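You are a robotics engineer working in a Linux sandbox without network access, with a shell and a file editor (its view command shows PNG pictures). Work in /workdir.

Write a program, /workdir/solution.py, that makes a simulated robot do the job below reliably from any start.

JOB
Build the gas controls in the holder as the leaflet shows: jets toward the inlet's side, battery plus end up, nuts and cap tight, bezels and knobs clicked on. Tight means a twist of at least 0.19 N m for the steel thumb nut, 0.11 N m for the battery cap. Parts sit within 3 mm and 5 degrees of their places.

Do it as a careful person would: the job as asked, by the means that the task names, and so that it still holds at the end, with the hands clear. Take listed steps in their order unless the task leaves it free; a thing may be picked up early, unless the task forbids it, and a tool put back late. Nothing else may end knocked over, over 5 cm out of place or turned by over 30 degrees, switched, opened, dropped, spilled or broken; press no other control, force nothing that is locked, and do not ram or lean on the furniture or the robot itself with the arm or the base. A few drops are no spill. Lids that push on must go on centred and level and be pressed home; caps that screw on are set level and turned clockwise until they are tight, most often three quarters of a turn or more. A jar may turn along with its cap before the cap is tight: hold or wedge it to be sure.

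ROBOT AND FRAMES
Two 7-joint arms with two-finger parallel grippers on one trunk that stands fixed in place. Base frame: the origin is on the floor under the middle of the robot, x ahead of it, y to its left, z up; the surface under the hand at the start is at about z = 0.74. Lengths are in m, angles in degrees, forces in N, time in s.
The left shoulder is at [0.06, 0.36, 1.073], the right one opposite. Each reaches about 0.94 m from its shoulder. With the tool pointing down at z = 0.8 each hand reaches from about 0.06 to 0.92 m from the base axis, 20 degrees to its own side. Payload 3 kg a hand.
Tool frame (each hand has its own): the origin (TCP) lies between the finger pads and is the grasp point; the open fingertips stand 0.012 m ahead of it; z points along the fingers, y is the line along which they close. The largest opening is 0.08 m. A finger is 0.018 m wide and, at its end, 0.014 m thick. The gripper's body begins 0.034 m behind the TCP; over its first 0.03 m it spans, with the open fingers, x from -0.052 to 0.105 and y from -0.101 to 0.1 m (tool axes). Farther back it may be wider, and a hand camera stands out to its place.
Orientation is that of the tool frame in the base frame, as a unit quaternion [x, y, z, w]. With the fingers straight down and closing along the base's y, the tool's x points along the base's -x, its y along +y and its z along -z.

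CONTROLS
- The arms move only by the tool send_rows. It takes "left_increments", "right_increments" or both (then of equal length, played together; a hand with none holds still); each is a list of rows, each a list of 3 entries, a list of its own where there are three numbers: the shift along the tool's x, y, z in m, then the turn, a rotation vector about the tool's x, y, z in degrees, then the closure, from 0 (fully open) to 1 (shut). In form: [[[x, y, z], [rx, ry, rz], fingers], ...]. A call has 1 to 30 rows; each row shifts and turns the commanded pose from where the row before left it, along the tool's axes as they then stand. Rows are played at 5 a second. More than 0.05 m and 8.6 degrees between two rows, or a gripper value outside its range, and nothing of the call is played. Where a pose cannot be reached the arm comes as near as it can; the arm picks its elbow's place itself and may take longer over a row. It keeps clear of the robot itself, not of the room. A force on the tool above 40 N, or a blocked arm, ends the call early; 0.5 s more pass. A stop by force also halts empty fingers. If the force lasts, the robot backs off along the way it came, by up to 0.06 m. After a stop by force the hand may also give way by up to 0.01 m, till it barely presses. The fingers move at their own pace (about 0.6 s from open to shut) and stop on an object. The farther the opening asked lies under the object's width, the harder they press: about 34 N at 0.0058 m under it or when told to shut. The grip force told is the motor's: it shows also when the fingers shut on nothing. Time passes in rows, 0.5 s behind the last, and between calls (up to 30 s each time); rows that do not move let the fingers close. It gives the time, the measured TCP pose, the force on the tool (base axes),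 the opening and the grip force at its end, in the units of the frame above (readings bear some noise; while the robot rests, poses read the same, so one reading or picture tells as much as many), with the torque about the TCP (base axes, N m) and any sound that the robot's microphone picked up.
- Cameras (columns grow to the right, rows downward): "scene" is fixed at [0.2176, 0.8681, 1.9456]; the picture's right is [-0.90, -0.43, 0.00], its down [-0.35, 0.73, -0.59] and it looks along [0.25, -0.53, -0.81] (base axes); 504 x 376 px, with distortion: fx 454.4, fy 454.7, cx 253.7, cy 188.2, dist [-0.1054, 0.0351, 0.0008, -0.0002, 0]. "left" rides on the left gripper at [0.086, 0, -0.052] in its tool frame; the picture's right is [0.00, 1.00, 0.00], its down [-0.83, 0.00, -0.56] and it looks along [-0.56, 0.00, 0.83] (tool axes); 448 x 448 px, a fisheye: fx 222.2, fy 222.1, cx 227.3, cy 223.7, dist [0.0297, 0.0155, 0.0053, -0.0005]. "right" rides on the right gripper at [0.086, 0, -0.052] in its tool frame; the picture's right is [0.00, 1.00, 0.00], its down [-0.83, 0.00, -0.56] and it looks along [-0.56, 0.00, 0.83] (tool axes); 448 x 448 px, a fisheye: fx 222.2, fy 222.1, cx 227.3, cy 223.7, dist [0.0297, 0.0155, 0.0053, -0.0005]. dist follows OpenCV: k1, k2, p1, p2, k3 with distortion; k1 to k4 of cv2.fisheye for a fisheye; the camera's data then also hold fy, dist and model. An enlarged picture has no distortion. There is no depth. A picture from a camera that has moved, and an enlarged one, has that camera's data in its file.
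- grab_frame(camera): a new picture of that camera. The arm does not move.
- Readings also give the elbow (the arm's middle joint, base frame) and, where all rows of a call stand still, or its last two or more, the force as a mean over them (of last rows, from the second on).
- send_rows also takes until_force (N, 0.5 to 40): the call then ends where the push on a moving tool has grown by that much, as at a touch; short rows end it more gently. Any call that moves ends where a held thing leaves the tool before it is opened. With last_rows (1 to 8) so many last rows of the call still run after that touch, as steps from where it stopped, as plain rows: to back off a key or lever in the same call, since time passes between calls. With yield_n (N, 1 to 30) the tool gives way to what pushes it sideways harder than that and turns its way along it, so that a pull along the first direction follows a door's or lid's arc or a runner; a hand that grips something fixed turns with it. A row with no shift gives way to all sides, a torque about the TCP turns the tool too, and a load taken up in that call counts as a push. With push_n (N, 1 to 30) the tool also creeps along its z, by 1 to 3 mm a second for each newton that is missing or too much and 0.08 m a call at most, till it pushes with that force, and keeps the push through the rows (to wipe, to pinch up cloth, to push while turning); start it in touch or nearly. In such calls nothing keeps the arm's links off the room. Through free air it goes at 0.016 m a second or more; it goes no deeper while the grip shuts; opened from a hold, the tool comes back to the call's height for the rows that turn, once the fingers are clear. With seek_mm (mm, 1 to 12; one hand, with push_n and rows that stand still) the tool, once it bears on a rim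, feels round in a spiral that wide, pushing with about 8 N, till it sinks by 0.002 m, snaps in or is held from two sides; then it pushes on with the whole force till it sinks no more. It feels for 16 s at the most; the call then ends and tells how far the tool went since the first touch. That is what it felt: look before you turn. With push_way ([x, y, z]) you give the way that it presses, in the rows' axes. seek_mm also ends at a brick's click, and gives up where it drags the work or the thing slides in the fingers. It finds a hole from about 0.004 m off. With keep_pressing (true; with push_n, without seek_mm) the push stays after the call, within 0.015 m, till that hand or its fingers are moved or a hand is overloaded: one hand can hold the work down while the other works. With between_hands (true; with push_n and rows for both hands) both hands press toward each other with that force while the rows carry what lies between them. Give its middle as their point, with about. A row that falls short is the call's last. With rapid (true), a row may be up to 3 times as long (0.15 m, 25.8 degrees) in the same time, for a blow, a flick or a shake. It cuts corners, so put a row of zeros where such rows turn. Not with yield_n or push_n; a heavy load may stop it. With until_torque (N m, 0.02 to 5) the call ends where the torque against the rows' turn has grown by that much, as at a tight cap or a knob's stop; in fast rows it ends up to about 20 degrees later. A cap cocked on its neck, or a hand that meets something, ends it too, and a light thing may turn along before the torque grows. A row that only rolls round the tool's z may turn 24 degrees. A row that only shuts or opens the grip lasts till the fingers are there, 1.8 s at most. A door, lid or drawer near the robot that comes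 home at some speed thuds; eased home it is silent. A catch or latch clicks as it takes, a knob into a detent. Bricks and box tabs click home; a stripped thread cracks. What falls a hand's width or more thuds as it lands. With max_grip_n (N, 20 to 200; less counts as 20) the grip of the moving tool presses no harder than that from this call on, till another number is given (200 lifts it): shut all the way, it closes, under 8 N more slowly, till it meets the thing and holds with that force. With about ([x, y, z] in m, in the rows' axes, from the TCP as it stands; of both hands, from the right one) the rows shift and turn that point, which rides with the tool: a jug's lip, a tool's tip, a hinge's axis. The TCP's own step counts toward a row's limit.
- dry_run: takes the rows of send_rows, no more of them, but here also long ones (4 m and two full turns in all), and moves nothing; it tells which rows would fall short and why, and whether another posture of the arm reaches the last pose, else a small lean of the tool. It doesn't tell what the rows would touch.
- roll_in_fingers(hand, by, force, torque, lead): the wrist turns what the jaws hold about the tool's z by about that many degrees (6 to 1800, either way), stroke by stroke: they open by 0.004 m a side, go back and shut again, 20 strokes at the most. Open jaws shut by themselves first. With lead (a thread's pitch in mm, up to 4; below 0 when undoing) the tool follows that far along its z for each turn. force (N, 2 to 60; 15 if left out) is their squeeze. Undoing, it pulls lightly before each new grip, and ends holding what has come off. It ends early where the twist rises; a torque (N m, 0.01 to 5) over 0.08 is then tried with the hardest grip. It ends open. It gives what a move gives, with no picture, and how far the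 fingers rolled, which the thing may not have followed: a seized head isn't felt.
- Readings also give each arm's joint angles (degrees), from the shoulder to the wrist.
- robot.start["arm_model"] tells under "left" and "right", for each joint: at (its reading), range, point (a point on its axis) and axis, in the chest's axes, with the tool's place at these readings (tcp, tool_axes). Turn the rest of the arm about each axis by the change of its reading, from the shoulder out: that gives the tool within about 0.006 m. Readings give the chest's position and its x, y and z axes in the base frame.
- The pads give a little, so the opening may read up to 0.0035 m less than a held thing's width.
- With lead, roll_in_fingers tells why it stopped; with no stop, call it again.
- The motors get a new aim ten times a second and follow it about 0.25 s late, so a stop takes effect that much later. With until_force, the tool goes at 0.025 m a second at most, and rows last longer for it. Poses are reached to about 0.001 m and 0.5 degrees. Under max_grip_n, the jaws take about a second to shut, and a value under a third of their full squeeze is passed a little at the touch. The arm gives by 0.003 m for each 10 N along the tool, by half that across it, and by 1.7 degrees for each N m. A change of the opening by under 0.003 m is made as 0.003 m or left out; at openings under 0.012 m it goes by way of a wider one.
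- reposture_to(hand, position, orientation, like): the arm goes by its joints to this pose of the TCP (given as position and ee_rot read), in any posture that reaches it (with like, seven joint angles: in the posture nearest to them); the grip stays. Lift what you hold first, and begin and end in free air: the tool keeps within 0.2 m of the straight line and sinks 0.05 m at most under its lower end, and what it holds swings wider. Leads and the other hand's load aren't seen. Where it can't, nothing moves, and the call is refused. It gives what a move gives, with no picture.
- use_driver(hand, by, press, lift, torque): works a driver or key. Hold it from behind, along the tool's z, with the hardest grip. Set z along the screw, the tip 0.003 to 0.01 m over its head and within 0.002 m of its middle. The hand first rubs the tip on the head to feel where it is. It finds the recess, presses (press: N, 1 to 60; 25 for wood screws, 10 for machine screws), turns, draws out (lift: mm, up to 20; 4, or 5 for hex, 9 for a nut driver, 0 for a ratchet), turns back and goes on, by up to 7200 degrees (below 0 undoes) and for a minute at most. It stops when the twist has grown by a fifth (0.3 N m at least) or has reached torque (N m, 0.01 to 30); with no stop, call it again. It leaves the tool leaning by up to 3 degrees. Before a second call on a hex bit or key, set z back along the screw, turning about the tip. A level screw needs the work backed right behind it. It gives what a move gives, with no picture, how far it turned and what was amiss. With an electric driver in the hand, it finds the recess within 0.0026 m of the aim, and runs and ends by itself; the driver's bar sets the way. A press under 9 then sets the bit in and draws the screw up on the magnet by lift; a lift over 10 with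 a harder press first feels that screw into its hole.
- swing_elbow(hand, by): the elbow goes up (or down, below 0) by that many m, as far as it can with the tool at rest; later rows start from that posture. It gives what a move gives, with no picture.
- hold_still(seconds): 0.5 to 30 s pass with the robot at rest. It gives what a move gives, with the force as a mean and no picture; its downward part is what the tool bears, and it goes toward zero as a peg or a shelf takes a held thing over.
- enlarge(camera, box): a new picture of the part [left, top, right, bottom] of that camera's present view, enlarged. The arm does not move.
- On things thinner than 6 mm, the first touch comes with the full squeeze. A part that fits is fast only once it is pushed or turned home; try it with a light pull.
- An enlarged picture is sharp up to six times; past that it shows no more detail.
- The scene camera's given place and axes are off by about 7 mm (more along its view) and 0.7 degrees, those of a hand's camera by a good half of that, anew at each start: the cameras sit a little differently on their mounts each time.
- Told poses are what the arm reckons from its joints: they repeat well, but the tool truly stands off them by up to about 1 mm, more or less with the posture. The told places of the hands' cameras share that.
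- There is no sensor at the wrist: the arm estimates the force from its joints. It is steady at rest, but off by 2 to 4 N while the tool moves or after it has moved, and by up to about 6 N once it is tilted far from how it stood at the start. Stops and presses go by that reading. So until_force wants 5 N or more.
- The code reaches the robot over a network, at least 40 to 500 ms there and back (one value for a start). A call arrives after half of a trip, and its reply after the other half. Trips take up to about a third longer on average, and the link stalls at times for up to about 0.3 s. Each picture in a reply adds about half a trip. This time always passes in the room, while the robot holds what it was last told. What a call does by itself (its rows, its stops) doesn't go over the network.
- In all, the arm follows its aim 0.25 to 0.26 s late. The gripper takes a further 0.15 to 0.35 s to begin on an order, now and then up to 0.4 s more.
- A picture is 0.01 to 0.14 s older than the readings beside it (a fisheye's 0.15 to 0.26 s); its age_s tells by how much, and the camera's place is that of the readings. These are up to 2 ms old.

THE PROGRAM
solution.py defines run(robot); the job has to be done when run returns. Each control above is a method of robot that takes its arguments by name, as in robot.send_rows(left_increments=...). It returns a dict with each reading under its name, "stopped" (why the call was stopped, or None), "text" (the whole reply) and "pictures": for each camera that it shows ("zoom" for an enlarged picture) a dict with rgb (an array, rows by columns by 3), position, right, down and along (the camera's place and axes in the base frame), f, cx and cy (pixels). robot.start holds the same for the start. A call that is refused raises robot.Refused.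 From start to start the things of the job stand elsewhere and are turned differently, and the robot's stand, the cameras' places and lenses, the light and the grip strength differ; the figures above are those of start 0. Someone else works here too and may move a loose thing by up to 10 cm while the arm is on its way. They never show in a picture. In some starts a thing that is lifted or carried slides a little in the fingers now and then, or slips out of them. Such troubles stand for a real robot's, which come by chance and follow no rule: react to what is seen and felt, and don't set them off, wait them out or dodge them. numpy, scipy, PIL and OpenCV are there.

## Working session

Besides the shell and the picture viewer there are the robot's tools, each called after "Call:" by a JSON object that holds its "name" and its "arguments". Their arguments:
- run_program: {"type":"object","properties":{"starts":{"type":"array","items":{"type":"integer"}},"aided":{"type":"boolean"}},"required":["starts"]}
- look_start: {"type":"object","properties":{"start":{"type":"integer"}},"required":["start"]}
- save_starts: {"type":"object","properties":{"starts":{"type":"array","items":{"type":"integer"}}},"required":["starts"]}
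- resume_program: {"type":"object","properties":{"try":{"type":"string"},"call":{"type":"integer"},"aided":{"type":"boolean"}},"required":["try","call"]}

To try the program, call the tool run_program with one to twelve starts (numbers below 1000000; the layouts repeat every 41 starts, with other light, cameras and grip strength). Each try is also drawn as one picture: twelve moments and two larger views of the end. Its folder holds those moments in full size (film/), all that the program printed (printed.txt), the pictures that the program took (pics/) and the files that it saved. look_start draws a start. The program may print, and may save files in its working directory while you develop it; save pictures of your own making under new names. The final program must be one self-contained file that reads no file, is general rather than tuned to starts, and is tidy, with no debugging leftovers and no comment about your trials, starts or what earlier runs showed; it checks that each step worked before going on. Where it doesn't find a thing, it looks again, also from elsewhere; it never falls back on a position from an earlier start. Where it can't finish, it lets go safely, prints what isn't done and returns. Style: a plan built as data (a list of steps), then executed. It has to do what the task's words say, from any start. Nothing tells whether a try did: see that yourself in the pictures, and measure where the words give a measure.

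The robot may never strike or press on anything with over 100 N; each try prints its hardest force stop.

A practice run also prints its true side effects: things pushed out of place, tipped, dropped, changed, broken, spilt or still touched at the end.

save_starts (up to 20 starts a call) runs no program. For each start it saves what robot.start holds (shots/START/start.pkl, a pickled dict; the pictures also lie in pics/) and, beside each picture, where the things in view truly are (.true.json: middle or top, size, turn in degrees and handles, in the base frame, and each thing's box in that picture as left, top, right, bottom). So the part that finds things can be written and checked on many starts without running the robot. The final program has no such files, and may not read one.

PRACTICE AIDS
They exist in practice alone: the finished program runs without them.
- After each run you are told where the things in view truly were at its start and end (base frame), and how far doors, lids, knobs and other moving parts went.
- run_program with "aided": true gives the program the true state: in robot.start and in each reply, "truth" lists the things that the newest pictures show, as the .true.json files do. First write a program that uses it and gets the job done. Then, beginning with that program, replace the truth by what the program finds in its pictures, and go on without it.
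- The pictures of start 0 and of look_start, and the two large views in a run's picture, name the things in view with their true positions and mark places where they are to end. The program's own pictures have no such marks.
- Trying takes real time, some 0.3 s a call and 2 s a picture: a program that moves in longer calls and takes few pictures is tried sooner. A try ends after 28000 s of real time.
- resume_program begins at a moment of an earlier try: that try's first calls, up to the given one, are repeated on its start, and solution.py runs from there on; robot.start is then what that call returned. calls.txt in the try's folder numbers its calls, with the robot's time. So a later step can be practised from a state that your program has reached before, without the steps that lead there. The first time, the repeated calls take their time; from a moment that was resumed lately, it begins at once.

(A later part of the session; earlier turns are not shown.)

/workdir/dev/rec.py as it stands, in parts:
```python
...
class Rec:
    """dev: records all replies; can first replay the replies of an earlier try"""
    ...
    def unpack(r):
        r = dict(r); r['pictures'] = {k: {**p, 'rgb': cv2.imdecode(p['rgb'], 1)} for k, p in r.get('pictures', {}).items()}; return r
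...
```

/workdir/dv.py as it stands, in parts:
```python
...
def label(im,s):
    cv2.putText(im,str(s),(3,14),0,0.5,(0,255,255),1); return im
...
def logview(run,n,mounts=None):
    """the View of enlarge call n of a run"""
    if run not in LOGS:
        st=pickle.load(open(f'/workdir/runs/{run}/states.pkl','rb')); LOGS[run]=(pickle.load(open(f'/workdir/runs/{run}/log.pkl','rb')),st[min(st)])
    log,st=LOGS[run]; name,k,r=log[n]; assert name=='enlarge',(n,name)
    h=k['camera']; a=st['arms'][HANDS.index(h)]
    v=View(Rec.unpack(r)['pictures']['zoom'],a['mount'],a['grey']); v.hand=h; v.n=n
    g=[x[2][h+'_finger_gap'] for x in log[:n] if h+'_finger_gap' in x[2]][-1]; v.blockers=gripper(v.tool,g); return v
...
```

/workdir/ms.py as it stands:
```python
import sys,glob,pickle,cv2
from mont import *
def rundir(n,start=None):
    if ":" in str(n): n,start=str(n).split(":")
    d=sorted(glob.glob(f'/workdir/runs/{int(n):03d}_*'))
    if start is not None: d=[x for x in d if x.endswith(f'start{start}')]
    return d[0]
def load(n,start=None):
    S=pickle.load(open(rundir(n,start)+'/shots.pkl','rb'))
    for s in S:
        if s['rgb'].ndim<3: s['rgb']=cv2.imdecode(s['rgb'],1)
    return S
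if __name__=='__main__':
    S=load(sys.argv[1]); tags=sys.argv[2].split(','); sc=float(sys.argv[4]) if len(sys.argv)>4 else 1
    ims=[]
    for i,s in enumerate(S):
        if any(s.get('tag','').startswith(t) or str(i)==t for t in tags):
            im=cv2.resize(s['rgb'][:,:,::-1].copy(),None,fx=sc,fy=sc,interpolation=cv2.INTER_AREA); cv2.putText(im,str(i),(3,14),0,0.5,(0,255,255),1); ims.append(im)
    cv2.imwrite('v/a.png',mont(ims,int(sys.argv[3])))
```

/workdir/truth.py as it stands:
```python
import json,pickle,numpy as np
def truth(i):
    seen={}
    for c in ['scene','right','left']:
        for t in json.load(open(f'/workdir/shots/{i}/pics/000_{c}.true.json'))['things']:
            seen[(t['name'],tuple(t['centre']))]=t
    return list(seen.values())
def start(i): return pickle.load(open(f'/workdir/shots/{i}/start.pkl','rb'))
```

```bash
cd /workdir && cat mont.py | head -20; cat > dev/pv.py <<'E'
"""pv RUN:start n n n ... -> v/a.png (enlarge pictures at/after these calls)"""
from dv import *
ims=[]
for a in sys.argv[1:]:
    if ':' in a: r,s=a.split(':'); run=f'{int(r):03d}_start{s}'; logview(run,5) if 0 else None; log=pickle.load(open(f'runs/{run}/log.pkl','rb')); continue
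    lo,_,hi=a.partition('-')
    ns=[n for n in range(int(lo),int(hi)+1) if log[n][0]=='enlarge'] if hi else [next(n for n in range(int(lo),len(log)) if log[n][0]=='enlarge')]
    for n in ns: ims.append(label(Rec.unpack(log[n][2])['pictures']['zoom']['rgb'][:,:,::-1].copy(),f'{run[4:]} {n}'))
ims=[cv2.resize(i,(448,448)) for i in ims]
c=min(4,len(ims)); ims+=[ims[0]*0]*(-len(ims)%c)
cv2.imwrite('v/a.png',np.vstack([np.hstack(ims[i:i+c]) for i in range(0,len(ims),c)]))
E
./py dev/pv.py 32:4 418 32:5 557 32:29 663 32:43 762 32:19 731 32:23 193 32:27 186 32:56 147; for s in 1 20 5; do echo "--- $s"; grep -v '^ \|^Traceback\|^$\|^During\|^MARK' runs/032_start$s/full.txt | awk -v s=$s '{n=($1=="==")?$2:$1} (s==1&&n+0>=660&&n+0<=858)||(s==20&&n+0>=990&&n+0<=1200)||(s==5&&n+0>=190&&n+0<=345)' | cut -c1-200; done | grep -v "grasp\|entry"
```

```text
import pickle,sys,cv2,numpy as np
def mont(ims,cols):
    h=max(i.shape[0] for i in ims);w=max(i.shape[1] for i in ims)
    rows=(len(ims)+cols-1)//cols
    o=np.zeros((rows*h,cols*w,3),np.uint8)
    for k,i in enumerate(ims):
        r,c=divmod(k,cols);o[r*h:r*h+i.shape[0],c*w:c*w+i.shape[1]]=i
    return o
--- 1
666 DROP bezel [-106.   -0.  141.]
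666 TROUBLE ['advance', 'fit_in', '<genexpr>', 'insert', 'travel', 'moved']
671 measure bezel [0.6833 0.2034 0.8303] tilt 22.8 sup 0.15 like 0.08 [ -5.84   7.66 -40.47] mm [  9.32 -23.54 -89.31] deg
676 pull bezel [0.6316 0.1858 0.7752] 29.999999999999993 [-0.045  0.     0.   ]
682 measure bezel [0.6293 0.1844 0.7465] tilt 179.8 sup 0.56 like 0.99 [ 0.56 -1.39  0.75] mm [ 0.01 -0.24  0.05] deg
689 pulled at [-42.64   0.67  -6.78] F [ 5.1 -0.2  9.4] T [-0.06  0.09  0.12] gap 0.0 []
== 701 fit bezel 1 left cost 5.0 from [ 0.594 -0.172  0.746] tilt 0 hold [ 0.   0.  16.5] slant 0.0 yaw -71 lean 0 -> [0.689 0.193 0.837] yaw -90 lean 0
705 aim [-0.25  0.21  0.18] mm [0. 0. 0.] deg sup 0.88
709 measure bezel [ 0.5939 -0.17    0.7474] tilt 0.5 sup 0.61 like 1.00 [1.5  0.69 1.21] mm [-0.47 -0.04 -0.13] deg
717 load gap 46.4 sup 0.69 d [-0.17 -0.31  0.04] [-0.   -0.66 -0.26]
722 press at [0.03 0.11 1.73] F [-0.5  2.1 -0.9] T [-0.08 -0.19 -0.05] gap 0.0464 ['stop 7 (left hand): forc']
730 p20 at [ 0.85 -0.5   1.88] F [-0.5  2.2  1.9] T [-0.09 -0.27 -0.06] gap 0.0148 ['stop 17 (left hand): for']
731 p28 at [ 0.55 -0.3   0.78] F [1.1 2.2 1.2] T [-0.19 -0.11 -0.06] gap 0.0148 ['heard: snap', 'stop 12 (left hand): for']
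== 732 relocate bezel right cost 6.9 from [ 0.912 -0.278  0.761] tilt 0 hold [ 0.  -0.  16.5] slant 20.0 yaw -180 lean 20 -> [ 0.509 -0.053  0.756] yaw 30 lean 20
738 measure bezel [ 0.9126 -0.278   0.7607] tilt 0.4 sup 0.57 like 0.93 [0.71 0.43 0.09] mm [ 0.26 -0.24 -0.1 ] deg
747 load gap 46.0 sup 0.67 d [-0.14 -0.23 -0.08] [ 0.07 -0.18  1.37]
755 measure bezel [ 0.5096 -0.0525  0.7472] tilt 1.0 sup 0.53 like 1.00 [-0.87 -0.21  0.23] mm [0.73 0.62 0.18] deg
== 755 fit bezel 2 right cost 4.6 from [ 0.51  -0.052  0.747] tilt 0 hold [ 0.   0.  16.5] slant 0.0 yaw 30 lean 0 -> [0.689 0.113 0.838] yaw 90 lean 0
759 aim [ 1.45 -0.36 -0.52] mm [0. 0. 0.] deg sup 0.85
763 measure bezel [ 0.5098 -0.0524  0.7463] tilt 0.5 sup 0.62 like 1.00 [-0.27 -0.03 -1.03] mm [-0.39  0.27  0.01] deg
771 load gap 45.6 sup 0.68 d [ 0.37 -0.13 -0.59] [0.07 0.08 1.58]
776 press at [ 0.71 -0.25  4.17] F [ 1.3 -1.4 -0.6] T [0.19 0.23 0.05] gap 0.0456 ['stop 6 (right hand): for']
777 seek True at [-0.49  1.35  1.57] F [-0.7 -2.9  0.1] T [0.05 0.24 0.17] gap 0.0456 ['the right tool went sinc', 'stop 5 (right hand): it ']
785 p20 at [-0.62  0.24  0.46] F [-1.1 -0.7  1.4] T [-0.13  0.    0.13] gap 0.0152 ['heard: snap', 'stop 19 (right hand): fo']
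786 pull bezel [0.5899 0.187  0.7726] 0.0 [-0.0225  0.039   0.    ]
792 measure bezel [0.5895 0.187  0.7473] tilt 179.3 sup 0.58 like 1.00 [0.51 0.03 0.29] mm [ 0.31 -0.65  0.01] deg
799 pulled at [-21.5   36.81  -6.15] F [-1.2 -3.2  9. ] T [-0.04 -0.3   0.  ] gap 0.0 []
806 pull bezel [0.5699 0.2215 0.7728] 0.0 [-0.0116  0.0435  0.    ]
810 measure bezel [0.5694 0.2212 0.7472] tilt 179.3 sup 0.58 like 1.00 [ 0.59 -0.2   0.66] mm [ 0.34 -0.65 -0.37] deg
817 pulled at [-10.57  42.08  -6.23] F [-1.  -1.8  9. ] T [ 0.03 -0.48 -0.07] gap 0.0 []
826 pull bezel [0.5622 0.2596 0.773 ] 0.0 [-0.0225  0.039   0.    ]
830 measure bezel [0.5621 0.2595 0.7471] tilt 179.2 sup 0.57 like 1.00 [ 0.2  -0.12  0.86] mm [ 0.22 -0.73  0.01] deg
837 pulled at [-19.97  37.42  -6.46] F [ 1.4 -1.3 10.5] T [-0.15 -0.26 -0.1 ] gap 0.0 []
851 TROUBLE ['advance']
858 TROUBLE ['advance']
--- 20
997 DROP knob [ 38.  62. 143.]
997 TROUBLE ['advance', 'fit_in', '<genexpr>', 'insert', 'travel', 'moved']
== 1004 fit knob 1 right cost 0.8 from [0.49  0.036 0.753] tilt 0 hold [ 0.  0. 18.] slant 0.0 yaw 44 lean 0 -> [0.64  0.191 0.856] yaw 15 lean 0
1009 aim [-0.24  0.55 -0.96] mm [0. 0. 0.] deg sup 0.56
1013 measure knob [0.4924 0.0345 0.7536] tilt 0.4 sup 0.68 like 0.99 [1.97 1.38 0.24] mm [ 0.36 -0.2  -0.24] deg
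1021 load gap 36.5 sup 0.60 d [-0.47  0.2   0.23] [-0.  -0.5 -1.2]
1026 press at [0.11 0.05 0.83] F [-2.8 -0.8  2.3] T [-0.05 -0.29  0.34] gap 0.0365 ['stop 14 (right hand): fo']
1034 p20 at [ 0.33  0.71 -1.06] F [-2.5 -1.   1.9] T [ 0.   -0.28  0.22] gap 0.0154 ['heard: snap', 'stop 22 (right hand): fo']
== 1035 fit knob 2 right cost 2.3 from [ 0.747 -0.063  0.753] tilt 0 hold [ 0.  0. 18.] slant 0.0 yaw 162 lean 0 -> [0.638 0.111 0.854] yaw -165 lean 0
1041 aim [ 0.92 -0.98 -3.74] mm [0. 0. 0.] deg sup 0.45
1045 measure knob [ 0.7482 -0.0642  0.7538] tilt 0.5 sup 0.67 like 0.99 [-0.1   1.72  0.69] mm [-0.45 -0.24 -0.85] deg
1053 load gap 36.5 sup 0.63 d [0.1  0.2  0.41] [ 0.01 -0.74  2.05]
1058 press at [ 0.38  0.43 17.44] F [-1.5 -1.6  3.6] T [ 0.12 -0.11  0.14] gap 0.0365 ['stop 4 (right hand): for']
1059 seek False at [ 2.98  1.33 17.94] F [-1.9 -2.6 10.1] T [-0.14 -0.17  0.15] gap 0.0365 ['the right tool went sinc']
1063 load gap 36.5 sup 0.63 d [-0.17  0.    0.03] [-0.   -0.42  0.06]
1068 press at [ 0.22  0.16 17.54] F [-1.6 -0.2  1.9] T [ 0.   -0.17  0.15] gap 0.0365 ['stop 5 (right hand): for']
1069 seek False at [ 1.82  0.76 17.74] F [-1.8 -3.7 10.2] T [ 0.24 -0.14  0.2 ] gap 0.0365 ['the right tool went sinc']
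1071 TROUBLE ['advance', 'fit_in']
1074 load gap 36.5 sup 0.58 d [-0.39  0.01  0.22] [-0.01 -0.25 -1.57]
1082 measure knob [ 0.7483 -0.0642  0.7534] tilt 0.5 sup 0.63 like 0.98 [ 0.01 -0.01 -0.33] mm [-0.35 -0.32  1.03] deg
== 1082 fit knob 2 right cost 2.8 from [ 0.748 -0.064  0.753] tilt 0 hold [ 0.  0. 18.] slant 0.0 yaw 176 lean 0 -> [0.637 0.11  0.851] yaw -150 lean 0
1086 aim [ 0.72 -1.29 -2.35] mm [0. 0. 0.] deg sup 0.39
1090 measure knob [ 0.7483 -0.0641  0.7531] tilt 0.6 sup 0.66 like 1.00 [-0.02 -0.22 -0.2 ] mm [-0.54 -0.13 -0.19] deg
1098 DROP knob [ 34.  36. 139.]
1098 TROUBLE ['advance', 'fit_in', '<genexpr>', 'insert', 'travel', 'moved']
== 1105 fit knob 2 left cost 2.9 from [ 0.728 -0.033  0.753] tilt 0 hold [ 0.  0. 18.] slant 0.0 yaw -176 lean 0 -> [0.636 0.109 0.848] yaw -150 lean 0
1110 aim [-1.54 -1.13  0.57] mm [0. 0. 0.] deg sup 0.45
1111 TROUBLE ['advance', 'fit_in', 'take', 'measure', 'views_from', 'travel', 'moved', 'move']
== 1111 fit knob 2 right cost 3.1 from [ 0.728 -0.033  0.753] tilt 0 hold [ 0.  0. 18.] slant 0.0 yaw -176 lean 0 -> [0.635 0.111 0.849] yaw -150 lean 0
1119 aim [ 1.78  0.8  -0.8 ] mm [0. 0. 0.] deg sup 0.39
1123 measure knob [ 0.7305 -0.0338  0.7537] tilt 0.5 sup 0.67 like 1.00 [-0.46  1.96  0.67] mm [-0.47 -0.13 -2.87] deg
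1131 load gap 37.4 sup 0.63 d [-0.29  0.15  0.01] [-0.   -0.32 -0.61]
1136 press at [ 0.75 -0.06 12.91] F [-0.8  0.1  3.3] T [ 0.03 -0.05  0.22] gap 0.0371 ['stops so far: 1, the har', 'stop 8 (right hand): for']
1137 seek False at [ 3.05 -0.16 13.11] F [-1.8 -2.1  9.4] T [-0.04 -0.13  0.1 ] gap 0.0371 ['the right tool went sinc', 'stops so far: 1, the har']
1141 load gap 37.1 sup 0.29 d [ 2.73  0.12 -2.74] [ 0.21 -7.64  5.38]
1141 TROUBLE ['advance', 'fit_in', '<genexpr>', 'insert', 'look_at_load']
1144 load gap 37.1 sup 0.26 d [ 1.56  0.11 -2.63] [ 0.02 -0.98  2.1 ]
1151 measure knob [ 0.7311 -0.03    0.7508] tilt 2.7 sup 0.14 like 0.69 [-3.79 -0.73 -2.81] mm [   0.2     3.37 -133.86] deg
== 1158 fit knob 2 left cost 2.4 from [ 0.749 -0.031  0.754] tilt 0 hold [ 0.   0.  20.5] slant 0.0 yaw -154 lean 0 -> [0.636 0.109 0.85 ] yaw -120 lean 0
1166 aim [0.19 0.85 0.93] mm [0. 0. 0.] deg sup 0.34
1170 measure knob [ 0.7472 -0.0299  0.7526] tilt 0.8 sup 0.70 like 0.99 [ 0.22 -1.77 -1.17] mm [-0.03 -0.75 -0.93] deg
1178 load gap 37.1 sup 0.66 d [-0.07 -0.1   0.38] [-0.   -0.47  0.22]
1183 press at [ 0.24 -0.46 18.48] F [-0.5  1.2  1.8] T [-0.11  0.01  0.1 ] gap 0.0371 ['stops so far: 1, the har', 'stop 4 (left hand): forc']
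1184 seek False at [ 0.64 -2.56 18.98] F [-0.9  3.3 10.6] T [-0.06  0.01  0.14] gap 0.0371 ['the left tool went since', 'stops so far: 1, the har']
1188 load gap 37.1 sup 0.65 d [-0.32 -0.04  0.23] [0.   0.13 0.02]
1193 press at [ 0.14 -0.5  18.46] F [0.  2.4 2.8] T [-0.19 -0.03  0.12] gap 0.0371 ['stops so far: 1, the har', 'stop 4 (left hand): forc']
1194 seek False at [ 2.44  0.3  18.66] F [-2.   1.4  9.2] T [-0.27 -0.01  0.11] gap 0.0371 ['the left tool went since', 'stops so far: 1, the har']
1196 TROUBLE ['advance', 'fit_in']
1199 load gap 37.1 sup 0.61 d [-0.35  0.    0.25] [0.   0.95 0.91]
--- 5
196 DROP valve [-104.   -1.  131.]
196 TROUBLE ['advance', 'fit_in', '<genexpr>', 'insert', 'travel', 'moved']
201 measure valve [0.6539 0.0916 0.8266] tilt 6.0 sup 0.21 like 0.62 [  2.51   5.3  -26.43] mm [ 2.85 -5.11  1.44] deg
== 268 fit valve 1 left cost 1.0 from [0.541 0.299 0.779] tilt 0 hold [ 0.8  0.  42. ] slant 0 yaw -159 lean 0 -> [0.64  0.091 0.829] yaw 0 lean 0
273 aim [-0.05 -0.25 -0.57] mm [0. 0. 0.] deg sup 0.46
277 measure valve [0.541  0.2989 0.779 ] tilt 0.1 sup 0.64 like 0.88 [-0.18 -0.37  0.13] mm [-0.08 -0.    0.1 ] deg
284 TROUBLE ['advance', 'fit_in', '<genexpr>', 'insert', 'travel', 'moved', 'move']
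287 load gap 6.2 sup 0.67 d [-0.25  0.22 -1.01] [ 0.   -0.9  -0.88]
295 measure valve [0.5401 0.2988 0.7782] tilt 0.2 sup 0.63 like 0.90 [ 0.12  0.74 -0.77] mm [-0.2   0.02 -0.62] deg
== 295 fit valve 1 left cost 1.0 from [0.54  0.299 0.778] tilt 0 hold [ 0.8  0.  42. ] slant 0 yaw 20 lean 0 -> [0.64  0.091 0.828] yaw -180 lean 0
299 aim [ 0.68 -0.06  1.48] mm [0. 0. 0.] deg sup 0.45
303 measure valve [0.5394 0.2988 0.7785] tilt 0.2 sup 0.62 like 0.96 [0.1  0.56 0.29] mm [-0.21  0.11 -0.12] deg
310 TROUBLE ['advance', 'fit_in', '<genexpr>', 'insert', 'travel', 'moved', 'move']
314 load gap 6.2 sup 0.62 d [ 0.6   0.02 -0.24] [-0.07 -0.03 -0.06]
324 measure valve [0.54   0.2981 0.7779] tilt 0.2 sup 0.62 like 0.94 [-0.98 -0.33 -0.47] mm [-0.17  0.14 -0.79] deg
== 324 fit valve 1 left cost 4.0 from [0.54  0.298 0.778] tilt 0 hold [ 0.8  0.  42. ] slant 0 yaw -161 lean 0 -> [0.64 0.09 0.83] yaw 0 lean 0
328 aim [-0.64 -0.48 -0.69] mm [0. 0. 0.] deg sup 0.47
332 measure valve [0.5405 0.2985 0.7784] tilt 0.1 sup 0.65 like 0.90 [ 0.15 -0.61  0.51] mm [-0.08  0.02  0.02] deg
341 TROUBLE ['advance', 'fit_in', '<genexpr>', 'insert', 'travel', 'moved', 'move']
```

View /workdir/v/a.png

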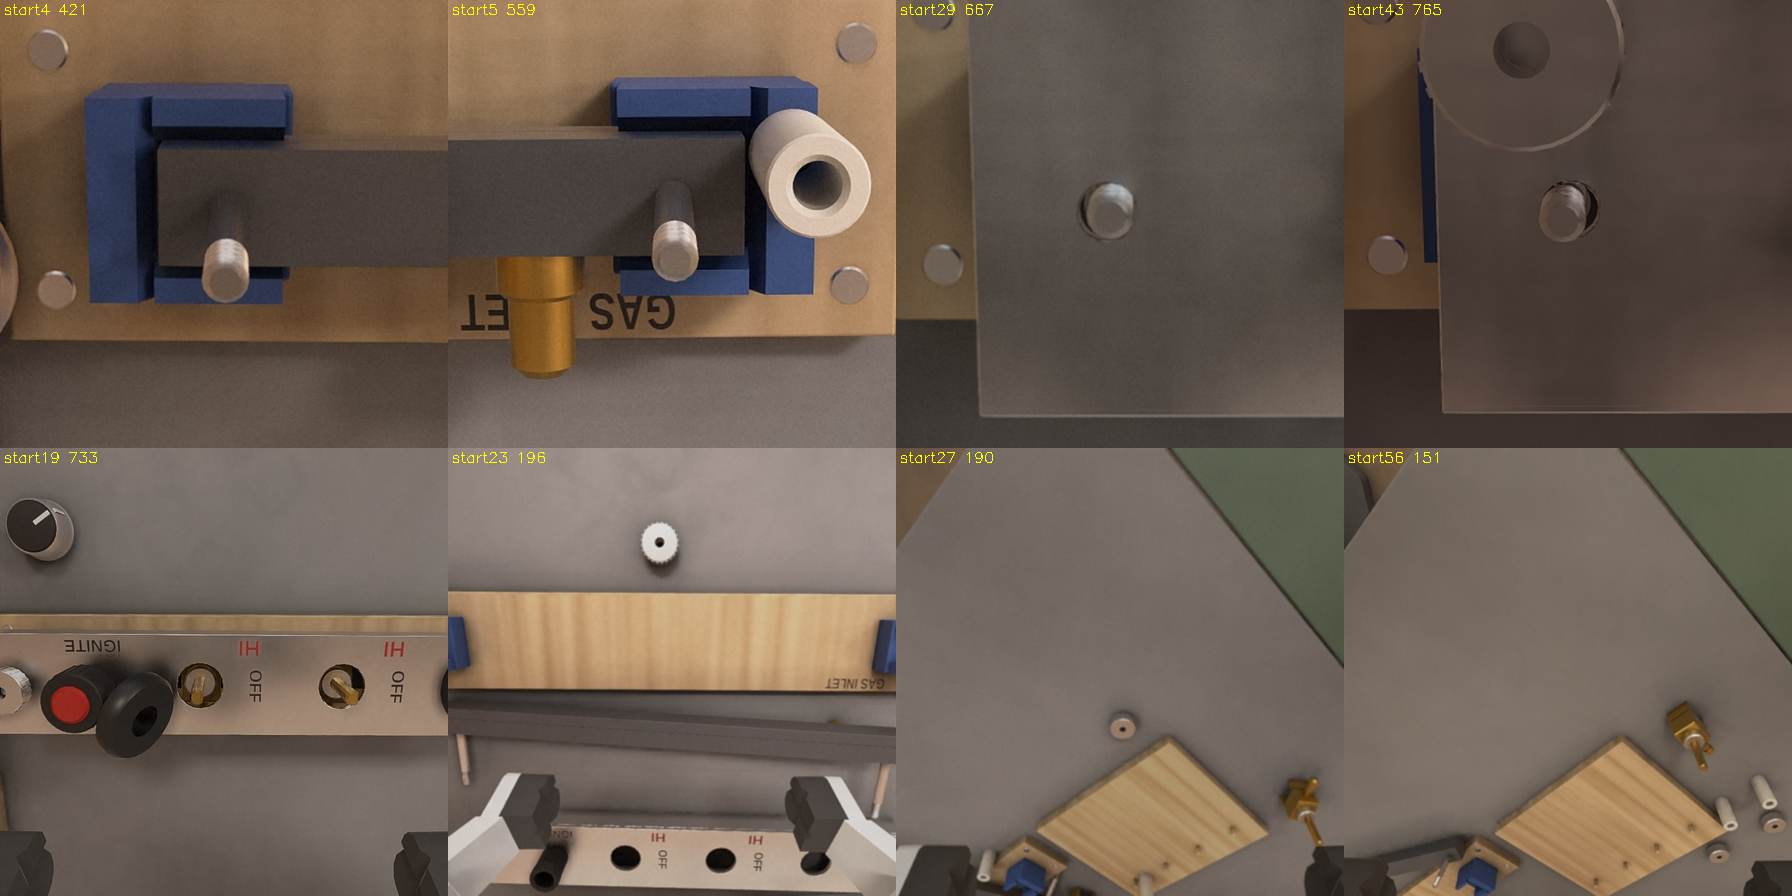

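```bash
cd /workdir; ls; wc -l src/*.py
```

```text
__pycache__
build
dev
dv.py
mkgo
mm.py
mont.py
ms.py
om.py
pics
py
runs
shots
solution.py
src
start0
stats.py
sub.py
truth.py
v
   220 src/10_geometry.py
   209 src/20_models.py
   183 src/30_vision.py
   238 src/35_search.py
   248 src/40_arm.py
   405 src/50_planning.py
   163 src/60_bench.py
   207 src/70_skills.py
   278 src/80_build.py
  2151 total
```

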